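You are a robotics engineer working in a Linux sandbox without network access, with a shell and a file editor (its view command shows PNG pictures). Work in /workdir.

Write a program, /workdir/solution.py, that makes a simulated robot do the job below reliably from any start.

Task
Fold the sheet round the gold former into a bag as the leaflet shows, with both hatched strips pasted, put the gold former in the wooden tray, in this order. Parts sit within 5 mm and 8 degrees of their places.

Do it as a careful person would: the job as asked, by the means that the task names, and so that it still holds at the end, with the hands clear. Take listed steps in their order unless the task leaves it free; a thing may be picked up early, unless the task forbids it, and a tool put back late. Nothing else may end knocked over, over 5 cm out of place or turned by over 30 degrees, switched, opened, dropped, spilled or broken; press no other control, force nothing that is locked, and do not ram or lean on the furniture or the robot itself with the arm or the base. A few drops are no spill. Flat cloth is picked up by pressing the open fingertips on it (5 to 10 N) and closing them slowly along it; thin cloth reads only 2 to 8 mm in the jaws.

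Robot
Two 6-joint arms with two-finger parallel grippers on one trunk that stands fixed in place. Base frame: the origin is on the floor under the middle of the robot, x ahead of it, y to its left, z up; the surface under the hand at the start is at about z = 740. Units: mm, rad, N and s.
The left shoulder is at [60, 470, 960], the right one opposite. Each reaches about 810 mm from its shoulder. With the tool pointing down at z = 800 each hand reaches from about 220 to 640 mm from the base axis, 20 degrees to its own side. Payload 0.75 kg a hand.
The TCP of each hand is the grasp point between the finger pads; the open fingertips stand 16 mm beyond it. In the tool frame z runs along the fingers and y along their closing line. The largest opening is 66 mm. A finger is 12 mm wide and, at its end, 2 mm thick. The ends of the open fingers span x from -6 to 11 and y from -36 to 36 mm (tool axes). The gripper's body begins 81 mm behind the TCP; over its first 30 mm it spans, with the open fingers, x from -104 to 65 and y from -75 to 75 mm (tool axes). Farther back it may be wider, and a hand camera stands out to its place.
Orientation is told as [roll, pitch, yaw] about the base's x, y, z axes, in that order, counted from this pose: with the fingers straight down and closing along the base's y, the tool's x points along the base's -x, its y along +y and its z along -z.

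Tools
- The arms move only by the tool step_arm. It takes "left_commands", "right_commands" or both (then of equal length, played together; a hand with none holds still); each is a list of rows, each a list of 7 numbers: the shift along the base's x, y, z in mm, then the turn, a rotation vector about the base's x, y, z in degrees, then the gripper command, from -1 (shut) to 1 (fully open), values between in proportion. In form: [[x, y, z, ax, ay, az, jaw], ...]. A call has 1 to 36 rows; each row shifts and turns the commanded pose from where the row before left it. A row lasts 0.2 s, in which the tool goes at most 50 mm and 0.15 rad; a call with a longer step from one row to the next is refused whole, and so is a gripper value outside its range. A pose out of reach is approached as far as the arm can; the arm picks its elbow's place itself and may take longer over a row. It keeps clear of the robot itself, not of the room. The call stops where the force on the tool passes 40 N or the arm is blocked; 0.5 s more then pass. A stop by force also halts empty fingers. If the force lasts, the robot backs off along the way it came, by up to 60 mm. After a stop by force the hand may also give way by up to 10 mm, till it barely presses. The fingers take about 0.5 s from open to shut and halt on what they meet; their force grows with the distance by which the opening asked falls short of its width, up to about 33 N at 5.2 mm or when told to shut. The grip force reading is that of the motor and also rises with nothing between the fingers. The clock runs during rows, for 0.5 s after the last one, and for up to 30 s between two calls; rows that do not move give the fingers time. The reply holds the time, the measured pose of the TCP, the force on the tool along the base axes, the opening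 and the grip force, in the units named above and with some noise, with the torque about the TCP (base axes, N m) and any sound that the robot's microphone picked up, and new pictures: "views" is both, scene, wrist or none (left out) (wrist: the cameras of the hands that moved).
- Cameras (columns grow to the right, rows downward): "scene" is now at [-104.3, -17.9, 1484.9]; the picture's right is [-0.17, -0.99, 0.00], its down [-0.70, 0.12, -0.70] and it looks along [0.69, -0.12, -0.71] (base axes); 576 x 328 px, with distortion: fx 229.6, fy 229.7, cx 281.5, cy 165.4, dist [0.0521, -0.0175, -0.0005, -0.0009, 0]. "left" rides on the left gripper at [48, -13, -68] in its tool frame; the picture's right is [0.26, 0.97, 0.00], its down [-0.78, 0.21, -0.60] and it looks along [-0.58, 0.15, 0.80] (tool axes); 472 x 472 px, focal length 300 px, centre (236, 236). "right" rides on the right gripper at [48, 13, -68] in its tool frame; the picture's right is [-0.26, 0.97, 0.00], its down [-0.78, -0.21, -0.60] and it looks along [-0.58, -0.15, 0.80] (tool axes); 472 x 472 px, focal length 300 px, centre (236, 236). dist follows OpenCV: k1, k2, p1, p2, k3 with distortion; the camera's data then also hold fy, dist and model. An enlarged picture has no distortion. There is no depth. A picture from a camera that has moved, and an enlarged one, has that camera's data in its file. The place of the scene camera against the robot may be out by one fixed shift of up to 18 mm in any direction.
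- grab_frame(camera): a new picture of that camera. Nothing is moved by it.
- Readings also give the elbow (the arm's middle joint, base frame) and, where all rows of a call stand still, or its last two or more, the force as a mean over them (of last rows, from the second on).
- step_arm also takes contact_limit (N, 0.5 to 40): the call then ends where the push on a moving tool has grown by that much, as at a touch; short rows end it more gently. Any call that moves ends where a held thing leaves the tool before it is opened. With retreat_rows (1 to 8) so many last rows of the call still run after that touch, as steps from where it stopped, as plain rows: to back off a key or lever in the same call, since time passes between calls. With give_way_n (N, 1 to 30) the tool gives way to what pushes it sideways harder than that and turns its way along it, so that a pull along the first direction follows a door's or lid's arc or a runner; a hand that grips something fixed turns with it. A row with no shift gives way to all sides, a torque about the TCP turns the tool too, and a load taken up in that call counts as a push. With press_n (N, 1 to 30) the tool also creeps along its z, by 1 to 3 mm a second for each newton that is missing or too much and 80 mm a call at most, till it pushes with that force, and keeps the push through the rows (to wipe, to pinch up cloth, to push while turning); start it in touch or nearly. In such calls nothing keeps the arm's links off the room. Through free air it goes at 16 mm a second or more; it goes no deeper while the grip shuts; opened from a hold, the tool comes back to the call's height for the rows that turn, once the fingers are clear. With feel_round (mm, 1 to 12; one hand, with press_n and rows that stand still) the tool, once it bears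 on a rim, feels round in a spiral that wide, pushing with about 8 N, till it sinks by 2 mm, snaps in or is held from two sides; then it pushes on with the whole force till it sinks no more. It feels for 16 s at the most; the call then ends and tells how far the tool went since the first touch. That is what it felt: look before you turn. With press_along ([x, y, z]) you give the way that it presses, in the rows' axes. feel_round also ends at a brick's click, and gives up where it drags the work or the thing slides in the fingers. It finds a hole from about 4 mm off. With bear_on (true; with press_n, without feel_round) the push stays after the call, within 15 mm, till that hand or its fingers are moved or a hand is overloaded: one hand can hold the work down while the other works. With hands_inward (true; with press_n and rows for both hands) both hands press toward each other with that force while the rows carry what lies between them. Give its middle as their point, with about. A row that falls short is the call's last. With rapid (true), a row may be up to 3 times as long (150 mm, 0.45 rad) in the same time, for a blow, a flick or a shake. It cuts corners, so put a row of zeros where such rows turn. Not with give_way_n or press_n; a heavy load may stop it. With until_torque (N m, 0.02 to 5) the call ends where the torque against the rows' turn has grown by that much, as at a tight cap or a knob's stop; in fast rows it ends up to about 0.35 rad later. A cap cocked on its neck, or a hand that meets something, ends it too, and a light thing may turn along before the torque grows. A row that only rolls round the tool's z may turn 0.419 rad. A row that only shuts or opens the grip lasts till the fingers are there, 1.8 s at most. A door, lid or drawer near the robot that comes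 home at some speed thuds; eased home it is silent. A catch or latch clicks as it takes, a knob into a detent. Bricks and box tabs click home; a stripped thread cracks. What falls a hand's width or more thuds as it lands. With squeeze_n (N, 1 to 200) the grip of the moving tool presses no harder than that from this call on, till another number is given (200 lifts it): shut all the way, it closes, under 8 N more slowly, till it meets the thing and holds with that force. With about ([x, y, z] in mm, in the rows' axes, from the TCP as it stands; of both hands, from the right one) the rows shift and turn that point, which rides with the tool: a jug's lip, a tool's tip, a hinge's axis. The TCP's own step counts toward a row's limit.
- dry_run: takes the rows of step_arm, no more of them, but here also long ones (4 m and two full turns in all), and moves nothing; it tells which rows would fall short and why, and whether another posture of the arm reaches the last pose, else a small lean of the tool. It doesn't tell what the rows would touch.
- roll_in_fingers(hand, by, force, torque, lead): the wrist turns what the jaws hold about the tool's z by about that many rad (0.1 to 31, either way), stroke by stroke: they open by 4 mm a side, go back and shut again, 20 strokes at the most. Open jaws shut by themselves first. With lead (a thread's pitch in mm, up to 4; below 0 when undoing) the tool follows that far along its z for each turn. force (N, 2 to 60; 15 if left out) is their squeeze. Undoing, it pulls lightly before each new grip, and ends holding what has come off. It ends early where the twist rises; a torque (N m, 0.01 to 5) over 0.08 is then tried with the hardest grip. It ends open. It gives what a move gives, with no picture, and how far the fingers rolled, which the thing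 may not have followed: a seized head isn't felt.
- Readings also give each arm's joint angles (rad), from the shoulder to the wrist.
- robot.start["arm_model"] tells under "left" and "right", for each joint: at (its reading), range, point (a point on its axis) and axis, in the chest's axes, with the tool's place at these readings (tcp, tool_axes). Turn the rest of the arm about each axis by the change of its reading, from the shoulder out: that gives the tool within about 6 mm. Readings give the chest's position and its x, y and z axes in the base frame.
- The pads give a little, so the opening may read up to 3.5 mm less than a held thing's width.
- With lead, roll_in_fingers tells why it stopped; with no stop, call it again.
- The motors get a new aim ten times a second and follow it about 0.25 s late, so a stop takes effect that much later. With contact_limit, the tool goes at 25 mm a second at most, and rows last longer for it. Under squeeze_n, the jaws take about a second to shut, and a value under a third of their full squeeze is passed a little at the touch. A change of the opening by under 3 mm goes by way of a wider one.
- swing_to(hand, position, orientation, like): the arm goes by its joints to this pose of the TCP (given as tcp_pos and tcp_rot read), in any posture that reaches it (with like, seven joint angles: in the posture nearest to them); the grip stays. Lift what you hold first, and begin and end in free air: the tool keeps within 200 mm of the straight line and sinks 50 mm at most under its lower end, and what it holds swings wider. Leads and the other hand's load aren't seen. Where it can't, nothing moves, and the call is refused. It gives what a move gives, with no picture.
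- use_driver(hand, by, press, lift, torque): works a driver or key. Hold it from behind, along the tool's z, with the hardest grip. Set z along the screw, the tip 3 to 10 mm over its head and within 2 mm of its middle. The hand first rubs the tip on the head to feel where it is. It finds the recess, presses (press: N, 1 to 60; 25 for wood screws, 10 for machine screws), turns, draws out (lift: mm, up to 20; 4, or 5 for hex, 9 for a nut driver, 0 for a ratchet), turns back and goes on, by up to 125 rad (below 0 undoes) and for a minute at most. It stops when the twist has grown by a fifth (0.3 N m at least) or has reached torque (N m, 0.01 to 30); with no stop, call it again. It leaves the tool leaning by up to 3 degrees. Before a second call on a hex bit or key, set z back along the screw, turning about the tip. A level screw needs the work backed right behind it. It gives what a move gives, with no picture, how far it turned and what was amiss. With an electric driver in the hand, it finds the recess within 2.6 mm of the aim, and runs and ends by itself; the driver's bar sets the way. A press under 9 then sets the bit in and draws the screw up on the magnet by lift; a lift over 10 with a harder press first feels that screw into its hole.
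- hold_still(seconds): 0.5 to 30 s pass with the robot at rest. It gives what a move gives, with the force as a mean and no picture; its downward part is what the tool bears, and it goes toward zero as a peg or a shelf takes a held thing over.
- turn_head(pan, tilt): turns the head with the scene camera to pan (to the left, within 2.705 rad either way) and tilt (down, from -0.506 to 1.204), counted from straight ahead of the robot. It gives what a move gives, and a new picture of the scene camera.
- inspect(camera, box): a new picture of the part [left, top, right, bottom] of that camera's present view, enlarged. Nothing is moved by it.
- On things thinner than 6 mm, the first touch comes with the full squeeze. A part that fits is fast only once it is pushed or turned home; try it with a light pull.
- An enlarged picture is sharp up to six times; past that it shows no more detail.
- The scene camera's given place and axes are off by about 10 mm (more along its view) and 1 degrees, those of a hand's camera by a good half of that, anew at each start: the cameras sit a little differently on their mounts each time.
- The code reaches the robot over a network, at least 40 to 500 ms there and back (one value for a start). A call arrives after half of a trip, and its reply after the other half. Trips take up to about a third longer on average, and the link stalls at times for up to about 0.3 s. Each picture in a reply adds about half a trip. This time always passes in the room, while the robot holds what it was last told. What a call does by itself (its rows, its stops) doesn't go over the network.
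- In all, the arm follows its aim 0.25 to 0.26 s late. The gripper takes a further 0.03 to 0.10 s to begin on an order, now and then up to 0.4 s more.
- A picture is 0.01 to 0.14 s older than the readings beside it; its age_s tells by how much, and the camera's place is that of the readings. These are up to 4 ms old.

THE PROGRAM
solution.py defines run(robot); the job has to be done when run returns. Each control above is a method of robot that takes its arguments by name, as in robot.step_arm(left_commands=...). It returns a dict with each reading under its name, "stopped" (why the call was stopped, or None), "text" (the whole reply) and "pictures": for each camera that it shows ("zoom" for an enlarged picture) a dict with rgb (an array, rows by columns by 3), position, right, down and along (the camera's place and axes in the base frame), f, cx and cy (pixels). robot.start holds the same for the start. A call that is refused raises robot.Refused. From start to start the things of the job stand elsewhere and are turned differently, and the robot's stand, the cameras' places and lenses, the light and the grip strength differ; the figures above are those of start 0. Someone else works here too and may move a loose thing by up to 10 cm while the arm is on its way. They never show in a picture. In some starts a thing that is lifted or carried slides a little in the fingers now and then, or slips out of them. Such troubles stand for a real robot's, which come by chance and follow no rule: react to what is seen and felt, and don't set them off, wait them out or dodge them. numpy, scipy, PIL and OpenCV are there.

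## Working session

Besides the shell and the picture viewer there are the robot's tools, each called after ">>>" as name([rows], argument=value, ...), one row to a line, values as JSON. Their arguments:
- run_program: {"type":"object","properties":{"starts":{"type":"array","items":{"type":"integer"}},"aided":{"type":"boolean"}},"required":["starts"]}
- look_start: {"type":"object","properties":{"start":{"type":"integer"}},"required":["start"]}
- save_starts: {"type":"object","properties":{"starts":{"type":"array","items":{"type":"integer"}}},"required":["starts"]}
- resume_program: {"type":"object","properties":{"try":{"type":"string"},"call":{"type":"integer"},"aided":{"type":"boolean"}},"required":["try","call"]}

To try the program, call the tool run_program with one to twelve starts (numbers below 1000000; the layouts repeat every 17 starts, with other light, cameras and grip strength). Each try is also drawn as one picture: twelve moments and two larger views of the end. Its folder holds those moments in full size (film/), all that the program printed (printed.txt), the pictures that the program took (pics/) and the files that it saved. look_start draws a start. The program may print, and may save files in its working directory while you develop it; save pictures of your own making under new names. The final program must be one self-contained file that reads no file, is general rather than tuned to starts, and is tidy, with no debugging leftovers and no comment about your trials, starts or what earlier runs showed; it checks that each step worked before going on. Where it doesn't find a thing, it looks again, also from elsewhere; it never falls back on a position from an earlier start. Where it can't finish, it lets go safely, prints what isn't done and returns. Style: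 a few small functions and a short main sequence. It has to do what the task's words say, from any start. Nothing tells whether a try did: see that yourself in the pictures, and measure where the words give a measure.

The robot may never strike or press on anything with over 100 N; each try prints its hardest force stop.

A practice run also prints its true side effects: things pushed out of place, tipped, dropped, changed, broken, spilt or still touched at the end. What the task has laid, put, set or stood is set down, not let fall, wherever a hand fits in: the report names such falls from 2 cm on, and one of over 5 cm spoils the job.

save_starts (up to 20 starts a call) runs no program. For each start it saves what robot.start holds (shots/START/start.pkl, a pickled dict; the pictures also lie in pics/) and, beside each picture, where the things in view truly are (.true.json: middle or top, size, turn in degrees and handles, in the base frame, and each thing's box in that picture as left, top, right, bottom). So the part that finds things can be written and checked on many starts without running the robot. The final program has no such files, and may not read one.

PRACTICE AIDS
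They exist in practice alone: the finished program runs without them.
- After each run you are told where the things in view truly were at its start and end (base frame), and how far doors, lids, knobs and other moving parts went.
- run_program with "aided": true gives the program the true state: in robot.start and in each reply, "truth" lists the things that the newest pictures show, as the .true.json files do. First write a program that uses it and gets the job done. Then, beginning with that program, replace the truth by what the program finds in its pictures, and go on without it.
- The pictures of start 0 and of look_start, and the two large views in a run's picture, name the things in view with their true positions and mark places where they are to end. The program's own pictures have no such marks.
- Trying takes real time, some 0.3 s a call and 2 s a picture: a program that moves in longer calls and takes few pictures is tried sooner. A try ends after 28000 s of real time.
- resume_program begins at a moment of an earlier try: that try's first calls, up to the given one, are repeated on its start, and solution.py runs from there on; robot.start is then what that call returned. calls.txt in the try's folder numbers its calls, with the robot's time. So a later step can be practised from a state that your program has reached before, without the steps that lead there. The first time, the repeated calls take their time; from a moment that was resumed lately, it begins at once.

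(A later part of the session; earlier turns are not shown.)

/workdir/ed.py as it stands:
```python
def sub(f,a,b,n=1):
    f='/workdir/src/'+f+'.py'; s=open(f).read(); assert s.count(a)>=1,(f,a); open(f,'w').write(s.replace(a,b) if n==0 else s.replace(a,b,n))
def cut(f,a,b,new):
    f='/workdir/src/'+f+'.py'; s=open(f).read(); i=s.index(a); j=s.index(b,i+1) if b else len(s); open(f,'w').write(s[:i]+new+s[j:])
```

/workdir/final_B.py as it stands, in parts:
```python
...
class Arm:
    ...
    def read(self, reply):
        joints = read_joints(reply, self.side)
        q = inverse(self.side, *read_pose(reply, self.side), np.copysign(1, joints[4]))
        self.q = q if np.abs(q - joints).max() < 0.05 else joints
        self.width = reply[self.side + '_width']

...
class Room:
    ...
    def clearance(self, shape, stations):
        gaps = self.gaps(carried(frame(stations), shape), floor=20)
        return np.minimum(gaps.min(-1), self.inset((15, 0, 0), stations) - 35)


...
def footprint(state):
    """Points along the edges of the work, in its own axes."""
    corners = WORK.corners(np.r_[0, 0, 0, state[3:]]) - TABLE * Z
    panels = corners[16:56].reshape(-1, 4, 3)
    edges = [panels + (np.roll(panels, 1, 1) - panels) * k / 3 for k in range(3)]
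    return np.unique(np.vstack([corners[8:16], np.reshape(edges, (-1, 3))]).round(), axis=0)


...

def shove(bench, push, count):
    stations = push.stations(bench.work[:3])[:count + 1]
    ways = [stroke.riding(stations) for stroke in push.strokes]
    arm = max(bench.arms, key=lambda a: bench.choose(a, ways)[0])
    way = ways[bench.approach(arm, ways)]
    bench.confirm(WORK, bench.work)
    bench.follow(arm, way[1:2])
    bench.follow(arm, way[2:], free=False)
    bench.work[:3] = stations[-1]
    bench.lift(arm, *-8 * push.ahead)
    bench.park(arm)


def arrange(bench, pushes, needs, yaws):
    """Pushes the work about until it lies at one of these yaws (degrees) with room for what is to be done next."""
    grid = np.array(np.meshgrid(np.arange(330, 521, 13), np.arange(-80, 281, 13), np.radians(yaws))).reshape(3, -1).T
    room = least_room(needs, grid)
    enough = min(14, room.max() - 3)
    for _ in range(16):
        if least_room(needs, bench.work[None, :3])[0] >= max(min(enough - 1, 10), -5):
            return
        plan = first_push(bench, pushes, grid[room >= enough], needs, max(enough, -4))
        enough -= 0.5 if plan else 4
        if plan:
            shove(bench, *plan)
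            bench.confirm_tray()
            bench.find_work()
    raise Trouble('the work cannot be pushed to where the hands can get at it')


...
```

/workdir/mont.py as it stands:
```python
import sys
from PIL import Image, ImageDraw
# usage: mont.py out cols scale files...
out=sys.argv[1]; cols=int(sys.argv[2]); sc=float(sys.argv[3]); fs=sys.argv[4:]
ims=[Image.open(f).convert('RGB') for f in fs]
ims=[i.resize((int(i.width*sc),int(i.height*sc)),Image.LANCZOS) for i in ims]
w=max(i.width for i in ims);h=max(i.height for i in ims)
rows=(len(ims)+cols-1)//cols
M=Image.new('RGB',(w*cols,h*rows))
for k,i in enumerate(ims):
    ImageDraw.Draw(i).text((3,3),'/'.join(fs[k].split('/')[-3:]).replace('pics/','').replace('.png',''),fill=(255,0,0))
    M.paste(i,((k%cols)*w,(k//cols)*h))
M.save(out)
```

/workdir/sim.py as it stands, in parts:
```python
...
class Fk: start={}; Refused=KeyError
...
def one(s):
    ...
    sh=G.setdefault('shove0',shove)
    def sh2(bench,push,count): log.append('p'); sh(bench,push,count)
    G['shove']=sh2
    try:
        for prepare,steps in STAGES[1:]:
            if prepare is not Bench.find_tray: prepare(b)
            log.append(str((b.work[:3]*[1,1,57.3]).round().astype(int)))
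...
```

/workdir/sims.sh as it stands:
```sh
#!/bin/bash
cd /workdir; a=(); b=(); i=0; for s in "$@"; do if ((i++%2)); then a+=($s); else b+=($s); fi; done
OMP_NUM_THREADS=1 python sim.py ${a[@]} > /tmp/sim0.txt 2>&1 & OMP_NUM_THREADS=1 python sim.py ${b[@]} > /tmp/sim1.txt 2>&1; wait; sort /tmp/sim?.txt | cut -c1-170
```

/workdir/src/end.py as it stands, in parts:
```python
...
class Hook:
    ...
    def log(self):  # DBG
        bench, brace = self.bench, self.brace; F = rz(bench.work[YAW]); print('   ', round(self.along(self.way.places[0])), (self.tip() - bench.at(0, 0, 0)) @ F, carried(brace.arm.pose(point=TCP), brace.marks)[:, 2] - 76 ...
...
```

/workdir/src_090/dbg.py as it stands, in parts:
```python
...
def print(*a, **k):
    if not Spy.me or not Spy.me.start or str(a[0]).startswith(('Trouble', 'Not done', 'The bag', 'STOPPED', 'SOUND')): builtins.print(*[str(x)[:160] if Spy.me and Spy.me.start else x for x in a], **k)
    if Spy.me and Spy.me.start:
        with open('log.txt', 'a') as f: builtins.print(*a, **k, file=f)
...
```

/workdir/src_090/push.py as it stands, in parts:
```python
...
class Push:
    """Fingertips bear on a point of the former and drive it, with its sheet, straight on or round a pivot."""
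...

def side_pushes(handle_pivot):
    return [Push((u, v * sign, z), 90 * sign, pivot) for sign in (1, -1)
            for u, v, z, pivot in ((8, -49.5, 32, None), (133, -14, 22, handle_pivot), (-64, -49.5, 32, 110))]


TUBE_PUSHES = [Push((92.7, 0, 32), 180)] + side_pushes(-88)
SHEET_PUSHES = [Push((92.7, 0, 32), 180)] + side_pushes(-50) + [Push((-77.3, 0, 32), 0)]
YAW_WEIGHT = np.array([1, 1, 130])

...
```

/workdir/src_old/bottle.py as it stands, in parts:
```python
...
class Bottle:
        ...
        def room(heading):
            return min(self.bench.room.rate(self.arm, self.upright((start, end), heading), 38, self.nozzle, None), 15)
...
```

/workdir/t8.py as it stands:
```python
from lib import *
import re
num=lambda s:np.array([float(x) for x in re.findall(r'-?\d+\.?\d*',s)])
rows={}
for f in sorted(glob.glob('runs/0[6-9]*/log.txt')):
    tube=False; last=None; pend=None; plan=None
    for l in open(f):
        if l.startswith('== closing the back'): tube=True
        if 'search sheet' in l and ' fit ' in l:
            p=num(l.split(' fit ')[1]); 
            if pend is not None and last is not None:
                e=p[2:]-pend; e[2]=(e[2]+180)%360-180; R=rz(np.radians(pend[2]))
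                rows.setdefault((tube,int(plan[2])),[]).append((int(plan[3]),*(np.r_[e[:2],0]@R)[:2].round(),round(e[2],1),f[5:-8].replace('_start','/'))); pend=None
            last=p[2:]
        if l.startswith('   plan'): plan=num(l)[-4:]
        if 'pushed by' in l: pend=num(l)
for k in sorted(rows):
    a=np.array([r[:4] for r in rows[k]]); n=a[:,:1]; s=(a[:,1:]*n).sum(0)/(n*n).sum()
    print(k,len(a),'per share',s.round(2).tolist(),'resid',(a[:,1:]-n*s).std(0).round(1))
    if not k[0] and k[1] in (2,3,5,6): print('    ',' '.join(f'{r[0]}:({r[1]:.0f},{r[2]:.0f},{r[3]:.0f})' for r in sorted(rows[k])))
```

```bash
cd /workdir && cat >> t8.py <<'E'
print([r for r in rows[(False,5)] if r[3]<0], rows[(False,1)], [r for r in rows[(False,3)] if r[1]>4])
E
python t8.py | tail -1 | sed 's/np.float64//g'; python - <<'E'
from ed import *
cut('push','def side_pushes','YAW_WEIGHT =','''TUBE_PUSHES = [Push((92.7, 0, 32), 180)] + [
    Push((u, v * sign, z), 90 * sign, pivot) for sign in (1, -1)
    for u, v, z, pivot in ((8, -49.5, 32, None), (133, -14, 22, -88), (-64, -49.5, 32, 110))]
SHEET_PUSHES = TUBE_PUSHES + [Push((-77.3, 0, 32), 0)]
''')
E
sed -n 24,36p src/push.py; ./sims.sh $(seq 500 533) | cut -c1-130
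```

```text
[(7, (-7.0), (4.0), (-1.4), '062/20'), (4, (-4.0), (23.0), (-6.1), '065/27'), (4, (-4.0), (20.0), (-5.6), '083/214'), (6, (-10.0), (15.0), (-3.9), '084/217')] [(7, (-6.0), (0.0), (7.2), '065/31'), (7, (-1.0), (-2.0), (0.1), '084/218'), (8, (4.0), (-4.0), (0.1), '095/1068')] [(5, (6.0), (-6.0), (0.5), '062/22'), (5, (6.0), (-5.0), (0.4), '084/209')]
        else:
            local = np.outer(self.FARTHEST * shares, self.ahead)
        return carried((start, rz(start[..., YAW])), local)


TUBE_PUSHES = [Push((92.7, 0, 32), 180)] + [
    Push((u, v * sign, z), 90 * sign, pivot) for sign in (1, -1)
    for u, v, z, pivot in ((8, -49.5, 32, None), (133, -14, 22, -88), (-64, -49.5, 32, 110))]
SHEET_PUSHES = TUBE_PUSHES + [Push((-77.3, 0, 32), 0)]
YAW_WEIGHT = np.array([1, 1, 130])


def footprint(state):
500 7 ok pp[395 113  -1]pp[450 107 -78][454  88 -78]m6.5 gap 15  482s
501 8 ok pp[ 405  143 -191]pp[ 364  101 -102][ 364  101 -102]m6.5 gap 15  475s
502 9 ok pp[ 350   39 -169]ppp[387  11 -73][390   1 -73]m6.5 gap 16  494s
503 10 ok pp[ 366  106 -166]pp[364  64 -96][361  44 -96]m6.5 gap 16  462s
504 11 ok p[328 163  11]pppp[ 354  129 -104][ 356  139 -104]m6.5 gap 5  525s
505 12 ok pp[ 411   69 -184]pp[347  46 -94][346  26 -94]m6.5 gap 13  466s
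506 13 ok pppp[ 348  228 -191]ppp[338 208 -88][338 208 -88]m6.5 gap 9  529s
507 14 ok p[423 159 169]pp[ 381  116 -102][ 377   96 -102]m6.5 gap 16  449s
508 15 ok ppp[396  95  10]pp[429  64 -75][434  44 -75]m6.5 gap 16  498s
509 16 ok ppppppp[369 143  -2]pp[389 118 -71][389 118 -71]m6.5 gap 9  575s
510 0 ok p[358 145   2]pp[373 101 -79][377  81 -79]m6.5 gap 15  454s
511 1 ok pp[358 128 -11]ppp[351 103 -92][351  98 -92]m6.5 gap 16  501s
512 2 ok p[ 456   18 -193]pp[398 -27 -92][397 -37 -92]m6.5 gap 16  455s
513 3 ok pp[ 363   85 -164]pp[382  38 -94][381  18 -94]m6.5 gap 9  480s
514 4 ok pp[333 186   6]pp[371 157 -78][371 157 -78]m6.5 gap -1 left:fold_flaps/<genexpr>/<genexpr>/fold_flap/follow/move 490s
515 5 ok pp[373  87   8]pp[398  56 -66][398  56 -66]m6.5 gap 16  494s
516 6 ok pp[350 129  -8]pp[425 144 -86][426 124 -86]m6.5 gap 14  484s
517 7 ok pp[344  68  -5]pp[422 114 -82][425  94 -82]m6.5 gap 16  480s
518 8 ok ppp[ 409  145 -185]pp[ 374  118 -105][ 370  104 -105]m6.5 gap 10  486s
519 9 ok p[ 358   29 -166]ppp[ 385   -2 -100][ 385   -2 -100]m6.5 gap 10  477s
520 10 ok pp[ 359  110 -168]pp[ 354   72 -101][ 350   52 -101]m6.5 gap 16  473s
521 11 ok p[332 166   9]ppppp[ 356  125 -110][ 358  130 -110]m6.5 gap 7  523s
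522 12 ok pp[ 403   62 -184]pp[345  36 -93][344  16 -93]m6.5 gap 14  468s
523 13 ok ppp[ 348  226 -185]pp[424 200 -96][424 200 -96]m6.5 gap 4  506s
524 14 ok p[416 143 168]pp[ 365   98 -102][ 361   79 -102]m6.5 gap 16  452s
525 15 ok pp[349 138  13]ppp[388  45 -74][393  26 -74]m6.5 gap 16  500s
526 16 ok pppppppp[390 154  -2]pppp[366 150 -77][371 131 -77]m6.5 gap 9  630s
527 0 ok p[349 144   0]pp[371 102 -80][375  82 -80]m6.5 gap 16  453s
528 1 ok pp[378 124 -12]ppp[351 104 -92][351  94 -92]m6.5 gap 13  494s
529 2 ok p[ 473   14 -194]pp[400 -30 -88][400 -30 -88]m6.5 gap 15  460s
530 3 ok pp[ 406   50 -159]pp[397  15 -85][397  20 -85]m6.5 gap 15  481s
531 4 ok ppp[335 192   3]ppp[371 166 -73][373 161 -73]m6.5 gap -1 left:fold_flaps/<genexpr>/<genexpr>/fold_flap/follow/move 528s
532 5 ok pp[356 110  10]pp[452 115 -93][451  95 -93]m6.5 gap 16  482s
533 6 ok pp[356 173  -4]pp[417 164 -88][417 144 -88]m6.5 gap 15  484s
```

```bash
cd /workdir; for r in 083_start214 084_start217; do sed -n '/== gauging/,/== lay_out/p' runs/$r/log.txt | grep 'plan\|pushed\|search sheet' | cut -c1-110; ls runs/$r/*sheet.jpg | xargs -n1 basename | tr '\n' ' '; echo; done
```

```text
   search sheet 0.83 [ 481.2   91.7 -145. ] fit 0.93 344 [ 479.3   97.8 -144.7]
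   plan 2 [ 373.    97.4 -168.7] [0. 0. 5. 4.]
   pushed by left to [ 471.   116.9 -168.7]
   search sheet 0.93 [ 476.5   96.  -175. ] fit 0.86 319 [ 479.2   98.4 -174.3]
   plan 1 [ 399.6   90.5 -174.3] [0. 0. 7. 8.]
   pushed by left to [ 399.6   90.5 -174.3]
   search sheet 0.93 [ 400.4   86.4 -175. ] fit 0.89 328 [ 403.2   89.1 -173.5]
v011_sheet.jpg v027_sheet.jpg v049_sheet.jpg v058_sheet.jpg v067_sheet.jpg v068_Tlay_out_sheet.jpg v143_sheet.jpg v152_sheet.jpg v161_sheet.jpg 
   search sheet 0.91 [ 438.6  246.5 -150. ] fit 0.96 357 [ 440.5  249.1 -151.9]
   plan 3 [ 332.8  232.8 -181.9] [ 0.9 25.   5.   1. ]
   pushed by left to [ 438.3  253.8 -157.9]
   search sheet 0.91 [ 436.3  251.1 -155. ] fit 0.95 354 [ 438.7  252.4 -157.1]
   plan 3 [ 371.5  226.3 -193.1] [ 0. 15.  5.  6.]
   pushed by left to [ 436.   283.2 -193.1]
   search sheet 0.92 [439.6 265.3 160. ] fit 0.84 308 [442.4 266.8 163. ]
   plan 3 [368.3 227.2 169. ] [0. 9. 2. 3.]
   pushed by left to [440.3 251.3 181. ]
   search sheet 0.85 [ 436.7  245.1 -180. ] fit 0.86 316 [ 438.8  242.8 -180.9]
   plan 2 [338.  232.9 173.1] [ 0.  0.  7. 10.]
   pushed by left to [ 338.8  244.4 -180.9]
   search sheet 0.83 [ 339.7  244.1 -180. ] fit 0.88 327 [ 342.3  241.6 -179.5]
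   plan 1 [ 341.8  230.1 -185.5] [0. 0. 3. 1.]
   pushed by left to [ 341.8  230.1 -185.5]
   search sheet 0.82 [339.9 235.6 175. ] fit 0.89 332 [342.  232.3 175.4]
v011_sheet.jpg v027_sheet.jpg v046_sheet.jpg v055_sheet.jpg v064_sheet.jpg v073_sheet.jpg v082_sheet.jpg v091_sheet.jpg v092_Tlay_out_sheet.jpg v166_sheet.jpg v176_sheet.jpg v185_sheet.jpg v194_sheet.jpg v203_sheet.jpg 
```

```bash
cd /workdir && python mont.py m.png 2 0.9 runs/083_start214/v049_sheet.jpg runs/083_start214/v058_sheet.jpg runs/084_start217/v055_sheet.jpg runs/084_start217/v064_sheet.jpg
```

```text
(no output)
```

View /workdir/m.png

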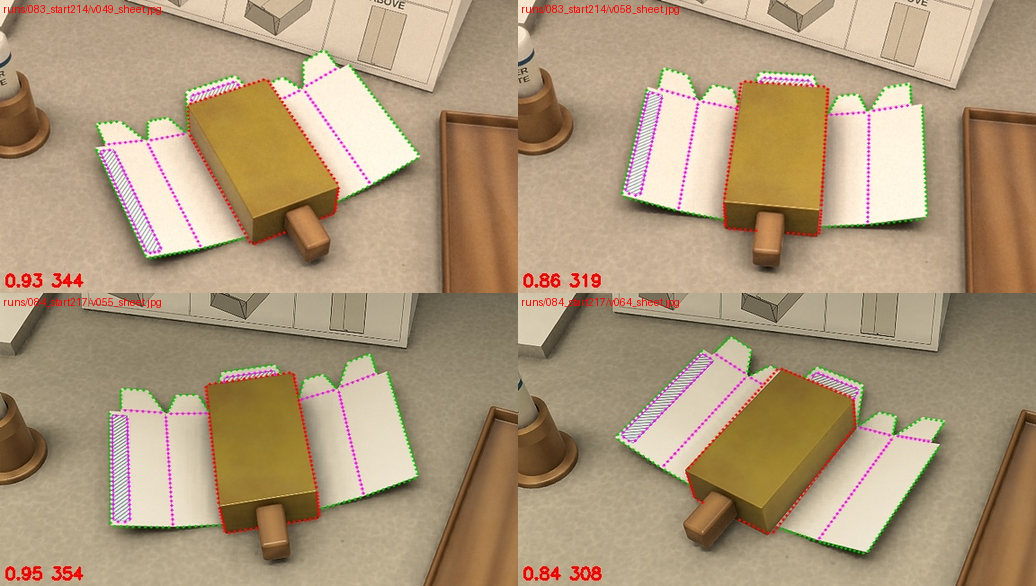

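```bash
cd /workdir && python - <<'E'
from ed import *
sub('push','''def shove(bench, push, count):
    stations = push.stations(bench.work[:3])[:count + 1]
''','''def safe_share(bench, push, count):
    """Pushed by the handle, the flat sheet may also spin round its middle; the push ends while that has room too."""
    if bench.work[R_BACK] > 1 or not push.sense or push.pivot > 0:
        return count
    spins = bench.work[:3] + np.outer(push.sense * np.minimum(1.6 * push.WIDEST * push.SHARES[1:count + 1], 0.8), Z)
    return max(np.logical_and.accumulate(bench.room.clearance(footprint(bench.work), spins) > -4).sum(), 1)


def shove(bench, push, count):
    stations = push.stations(bench.work[:3])[:safe_share(bench, push, count) + 1]
''')
sub('push','for _ in range(16):','for _ in range(26):')
sub('push','enough -= 0.5 if plan else 4','enough -= 0.4 if plan else 4')
s=open('sim.py').read()
s=s.replace("def sh2(bench,push,count): log.append('p'); sh(bench,push,count)","""def sh2(bench,push,count):
        w=bench.work[:3].copy(); sh(bench,push,count); spin=bench.work[R_BACK]<1 and push.sense and push.pivot<0 and rng.random()<.3; log.append('s' if spin else 'p')
        if spin: bench.work[:3]=w+np.clip(1.6*(bench.work[YAW]-w[2]),-.8,.8)*Z
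        c=bench.room.clearance(footprint(bench.work),bench.work[:3])
        if c<-6: log.append(f'({c:.0f})')""")
open('sim.py','w').write(s)
E
./sims.sh $(seq 500 550) | sed 's/\[[^]]*\]/|/g' | cut -c1-70 | paste - -
```

```text
500 7 ok psp|pp||m6.5 gap 16  504s	501 8 ok ppp|pp||m6.5 gap 16  499s
502 9 ok psp|pppp||m6.5 gap 14  530s	503 10 ok pp|pp||m6.5 gap 16  478s
504 11 ok p|pppp||m6.5 gap 5  525s	505 12 ok sp|pp||m6.5 gap 15  470s
506 13 ok pspp|pp||m6.5 gap 5  519s	507 14 ok p|pp||m6.5 gap 16  449s
508 15 ok ps|pp||m6.5 gap 16  476s	509 16 ok pppppppsp|pp||m6.5 gap 15  610s
510 0 ok p|pp||m6.5 gap 15  454s	511 1 ok pp|ppp||m6.5 gap 16  501s
512 2 ok p|pp||m6.5 gap 16  455s	513 3 ok ps|pp||m6.5 gap 9  472s
514 4 ok psp|pppp||m-97.5 gap 4  576s	515 5 ok ps|pp||m6.5 gap 12  482s
516 6 ok pp|pp||m6.5 gap 14  484s	517 7 ok pp|pp||m6.5 gap 16  480s
518 8 ok pppp|ppp||m6.5 gap 11  523s	519 9 ok p|ppp||m6.5 gap 10  477s
520 10 ok sp|pp||m6.5 gap 16  480s	521 11 ok p|ppppp||m6.5 gap 7  523s
522 12 ok pp|pp||m6.5 gap 16  468s	523 13 ok psp|pppp||m6.5 gap 8  547s
524 14 ok p|pp||m6.5 gap 16  452s	525 15 ok pp|pp||m6.5 gap 7  478s
526 16 ok pppps(-11)pppp|pp||m6.5 gap 11  615s	527 0 ok p|pp||m6.5 gap 16  453s
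528 1 ok pp|ppp||m6.5 gap 13  494s	529 2 ok p|pp||m6.5 gap 15  460s
530 3 ok pp|pp||m6.5 gap 15  481s	531 4 ok ppp|ppp||m6.5 gap -1 left:fold_flaps/<genexpr>/<genexpr>/fold
532 5 ok pp|pp||m6.5 gap 16  480s	533 6 ok sp|pp||m6.5 gap 15  484s
534 7 ok pp|pp||m6.5 gap 15  481s	535 8 ok sppp|pppp||m6.5 gap 11  551s
536 9 ok p|ppp||m6.5 gap 14  476s	537 10 ok pp|ppp||m6.5 gap 16  488s
538 11 ok p|ppp||m6.5 gap 9  483s	539 12 ok ppp|ppp||m6.5 gap 15  507s
540 13 ok pppsp|pppp||m6.5 gap 8  577s	541 14 ok p|pp||m6.5 gap 16  453s
542 15 ok pp|pp||m6.5 gap 7  476s	543 16 ok ppppppsp|pp||m6.0 gap 11  591s
544 0 ok p|pp||m6.5 gap 16  452s	545 1 ok ppp|ppp||m6.5 gap 13  506s
546 2 ok p|ppp||m6.5 gap 14  475s	547 3 ok ppp|pp||m6.5 gap 16  486s
548 4 ok spp|pp||m6.1 gap -0 left:fold_flaps/<genexpr>/<genexpr>/fold_	549 5 ok pp|pp||m6.5 gap 15  493s
550 6 ok p|ppp||m6.5 gap 15  489s	
```

```bash
cd /workdir && ls && wc -l src/*.py && cat final.sh && cat dev.sh
```

```text
__pycache__
br.sh
bt.py
cal1.py
cal2.py
cal3.py
calfit.pkl
dev.sh
e.py
ed.py
exp
expo.py
final.sh
final_A.py
final_B.py
fl.sh
flaps.py
fr.py
geo.py
geo2.py
lay.py
lib.py
m.png
m2.png
mk.sh
mont.py
off.py
p1.txt
p2.txt
p3.txt
paste.pkl
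pics
plan0.py
plan1.py
runs
shots
show.py
sim.py
sims.sh
solution.py
src
src_057
src_061
src_062
src_070
src_076
src_084
src_090
src_old
start0
t.py
t1.py
t2.py
t3.py
t4.py
t5.py
t6.py
t7.py
t8.py
unused.py
   170 src/arm.py
   113 src/base.py
   208 src/bench.py
   216 src/bottle.py
    81 src/dbg.py
   306 src/end.py
    70 src/explib.py
     5 src/head.py
    87 src/main.py
   128 src/push.py
   126 src/room.py
   125 src/survey.py
   101 src/tube.py
   390 src/vision.py
  2126 total
#!/bin/bash
# builds the tidy single file
cd /workdir; cat src/{head,base,arm,vision,survey,room,bench,push,bottle,tube,end,main}.py | grep -v '# DBG' > ${1:-solution.py}
python -m py_compile ${1:-solution.py} && wc -l ${1:-solution.py}
#!/bin/bash
# dev.sh [stop: part of a step name] [NNN_startK/kNNN]   builds a development solution.py; debug output goes to log.txt
cd /workdir; cat src/{base,arm,vision,survey,room,bench,push,bottle,tube,end,main,dbg}.py > solution.py
cat >> solution.py <<X
STOP, PKL = '$1', '$2'
X
```

```bash
cd /workdir && cat src/push.py && cat src/main.py
```

```text
# ---------------------------------------------------------------- shifting the work to where the hands can get at it

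class Push:
    """Fingertips bear on a point of the former and drive it, with its sheet, straight on or round a pivot."""
    SHARES = np.linspace(0, 1, 13)
    FARTHEST, WIDEST = 120, np.radians(72)

    def __init__(self, contact, heading, pivot=None):
        self.ahead, self.pivot, self.strokes = rz(np.radians(heading))[:, 0], pivot, []
        self.sense = 0 if pivot is None else np.sign((contact[0] - pivot) * heading)
        for tilt in (25, 0):
            for aside in (0, 90, -90, 180) if self.sense else (0, 180):
                overhang = 0.4 - np.tan(np.radians(tilt)) * np.cos(np.radians(aside))
                touch = contact - self.ahead * (5 + 17 * max(overhang, 0))
                places = [touch - 10 * self.ahead + 55 * Z, touch - 10 * self.ahead, touch]
                self.strokes.append(Stroke(places, heading + aside, tilt, 0, 0 if self.sense else OPEN, (3, 0, 16)))

    def stations(self, start, shares=SHARES):
        turn = self.sense * self.WIDEST * shares
        if self.sense:
            local = np.c_[self.pivot * (1 - np.cos(turn)), -self.pivot * np.sin(turn), turn]
        else:
            local = np.outer(self.FARTHEST * shares, self.ahead)
        return carried((start, rz(start[..., YAW])), local)


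TUBE_PUSHES = [Push((92.7, 0, 32), 180)] + [
    Push((u, v * sign, z), 90 * sign, pivot) for sign in (1, -1)
    for u, v, z, pivot in ((8, -49.5, 32, None), (133, -14, 22, -88), (-64, -49.5, 32, 110))]
SHEET_PUSHES = TUBE_PUSHES + [Push((-77.3, 0, 32), 0)]
YAW_WEIGHT = np.array([1, 1, 130])


def footprint(state):
    """Points along the edges of the work, in its own axes."""
    corners = WORK.corners(np.r_[0, 0, 0, state[3:]]) - TABLE * Z
    panels = corners[16:56].reshape(-1, 4, 3)
    edges = [panels + (np.roll(panels, 1, 1) - panels) * k / 3 for k in range(3)]
    return np.unique(np.vstack([corners[8:16], np.reshape(edges, (-1, 3))]).round(), axis=0)


def least_room(needs, stations):
    """The least of the rooms that several needs have at each station."""
    room = np.full(len(stations), 20.0)
    for need in needs:
        hopeful = room > -8
        if hopeful.any():
            room[hopeful] = np.minimum(room[hopeful], need(stations[hopeful]))
    return room


def outcomes(bench, pushes, starts):
    """All that one push can do from these stations: rows of station, cost, and numbers of start, push and share."""
    shape, rows = footprint(bench.work), []
    for k, push in enumerate(pushes):
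        stations = push.stations(starts)
        gap = np.minimum.accumulate(bench.room.clearance(shape, stations[:, 1:]), 1)
        ways = [stroke.riding(stations) for stroke in push.strokes]
        room = np.max([bench.room.rate(arm, way, 1) for arm in bench.arms for way in ways], 0)[:, 3:]
        i, j = np.nonzero((gap > -6) & (room > 4))
        cost = 4 * np.maximum(6 - gap[i, j], 0) + 2 * np.maximum(12 - room[i, j], 0)
        rows.append(np.c_[stations[i, j + 1], cost, i, np.full(len(i), k), j + 1])
    return np.vstack(rows)


def first_push(bench, pushes, goals, needs, enough):
    """Beam search for a short row of pushes that ends at a good station; gives the first one and its share, if any."""
    tree = cKDTree(np.vstack([goals + [0, 0, 2 * np.pi * k] for k in (-1, 0, 1)]) * YAW_WEIGHT)
    beam = np.r_[bench.work[:2], wrap(bench.work[YAW]), np.zeros(4)][None]
    for depth in range(9):
        found = outcomes(bench, pushes, beam[:, :3])
        if not len(found):
            break
        if depth:
            parents = beam[found[:, 4].astype(int)]
            found[:, 3], found[:, 5:] = found[:, 3] + parents[:, 3], parents[:, 5:]
        distance = tree.query(found[:, :3] * YAW_WEIGHT)[0]
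        near = found[distance < 20]
        room = least_room(needs, near[:, :3])
        if (room >= enough).any():
            best = near[np.where(room >= enough, room - 0.2 * near[:, 3] - 0.05 * near[:, 6], -np.inf).argmax()]
            print('   plan', depth + 1, best[:3] * [1, 1, 57.3], best[3:])  # DBG
            return pushes[int(best[5])], int(best[6])
        found = found[np.argsort(distance + found[:, 3])]
        beam = found[np.sort(np.unique(np.round(found[:, :3] * YAW_WEIGHT / 35), axis=0, return_index=True)[1])[:30]]
    return None


def safe_share(bench, push, count):
    """Pushed by the handle, the flat sheet may also spin round its middle; the push ends while that has room too."""
    if bench.work[R_BACK] > 1 or not push.sense or push.pivot > 0:
        return count
    spins = bench.work[:3] + np.outer(push.sense * np.minimum(1.6 * push.WIDEST * push.SHARES[1:count + 1], 0.8), Z)
    return max(np.logical_and.accumulate(bench.room.clearance(footprint(bench.work), spins) > -4).sum(), 1)


def shove(bench, push, count):
    stations = push.stations(bench.work[:3])[:safe_share(bench, push, count) + 1]
    ways = [stroke.riding(stations) for stroke in push.strokes]
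    arm = max(bench.arms, key=lambda a: bench.choose(a, ways)[0])
    way = ways[bench.approach(arm, ways)]
    bench.confirm(WORK, bench.work)
    bench.follow(arm, way[1:2])
    bench.follow(arm, way[2:], free=False)
    bench.work[:3] = stations[-1]
    bench.lift(arm, *-8 * push.ahead)
    bench.park(arm)
    print('   pushed by', arm.side, 'to', stations[-1] * [1, 1, 57.3])  # DBG


def arrange(bench, pushes, needs, yaws):
    """Pushes the work about until it lies at one of these yaws (degrees) with room for what is to be done next."""
    grid = np.array(np.meshgrid(np.arange(330, 521, 13), np.arange(-80, 281, 13), np.radians(yaws))).reshape(3, -1).T
    room = least_room(needs, grid)
    enough = min(14, room.max() - 3)
    for _ in range(26):
        print('   stations', room.max(), enough, (room >= enough).sum(), least_room(needs, bench.work[None, :3]))  # DBG
        if least_room(needs, bench.work[None, :3])[0] >= max(min(enough - 1, 10), -5):
            return
        plan = first_push(bench, pushes, grid[room >= enough], needs, max(enough, -4))
        enough -= 0.4 if plan else 4
        if plan:
            shove(bench, *plan)
            bench.confirm_tray()
            bench.find_work()
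    raise Trouble('the work cannot be pushed to where the hands can get at it')


# ---------------------------------------------------------------- the job

def look_round(bench):
    bench.survey = Survey(bench.rig, bench.eye)
    bench.find_holder()
    bench.find_tray()


def gauge(bench):
    bench.calibrate(bench.left, 9)
    bench.calibrate(bench.right, 7)
    bench.room.back = max(bench.room.back, WORK.corners(bench.work)[:, 0].max())


def lay_out_sheet(bench):
    bench.find_holder()
    bench.find_tray()
    bench.find_work()
    arrange(bench, SHEET_PUSHES, tube_needs(bench), np.r_[-30:31:10, 150:211:10])


def hold_tube(bench):
    """Turns the tube's end to the left hand and takes the handle. A bag that is partly off is taken as it lies."""
    bench.find_tray()
    if np.degrees(bench.work[BOTTOM]) > PRESSES[BOTTOM][1]:
        view, models = bench.eye.look(bench.at(0, 0, 0), 700), map(wrapped_former, np.linspace(81.5, -77, 21))
        model = max(models, key=lambda m: locate(view, m, bench.work[YAW] + ALL_YAWS[30:43])[0])
        bench.work[:3] = bench.search('former', model, bench.work[:3]).state
    else:
        model = bench.find_work().model
        arrange(bench, TUBE_PUSHES, end_needs(bench), np.r_[-118:-55:8])
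    bench.brace = Brace(bench, model)


def let_go(bench):
    """Ends all pushes, opens a hand that holds something, and takes both hands up and away."""
    for arm in bench.arms:
        for _ in range(2):
            with suppress(Trouble, bench.robot.Refused):
                arm.push = np.zeros(3)
                bench.rig.play({arm: [arm.q]}, free=False)
                if arm.width > arm.jaw + 10:
                    bench.grip(arm, min(arm.width + 24, OPEN))
                bench.park(arm)
                break


def carry_out(bench, prepare, steps):
    """Does some steps in their order, preparing anew after any trouble. Returns the names of those left undone."""
    left = list(steps)
    for _ in range(4):
        try:
            prepare(bench)
            tell(bench, '== ' + prepare.__name__); keep(bench, prepare.__name__)  # DBG
            while left:
                steps[left[0]](bench)
                tell(bench, '== ' + left[0]); keep(bench, left[0])  # DBG
                del left[0]
            break
        except (Trouble, bench.robot.Refused) as trouble:
            print(f'Trouble while {left[0]}: {trouble}')
            print(traceback.format_exc()[-700:]); tell(bench, 'TROUBLE')  # DBG
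        finally:
            let_go(bench)
    return left


STAGES = ((look_round, {'gauging arms and cameras': gauge}),
          (lay_out_sheet, {'pasting the side strip': partial(paste, name='side'),
                           'raising the sides': raise_wings,
                           'closing the back seam': fold_tube}),
          (hold_tube, {'folding tucks and points': partial(fold_flaps, flaps=[L_TUCK, R_TUCK, L_POINT, R_POINT]),
                       'pasting and closing the bottom': close_bottom,
                       'taking the bag off the former': push_bag_off}),
          (Bench.find_tray, {'putting the former in the tray': put_former_in_tray}))


def run(robot):
    bench = Bench(robot)
    for k, (prepare, steps) in enumerate(STAGES):
        undone = carry_out(bench, prepare, steps)
        if undone:
            print('Not done:', ', '.join(undone + [name for _, later in STAGES[k + 1:] for name in later]))
            return
    print('The bag is folded and pasted, and the former lies in the tray.')
```

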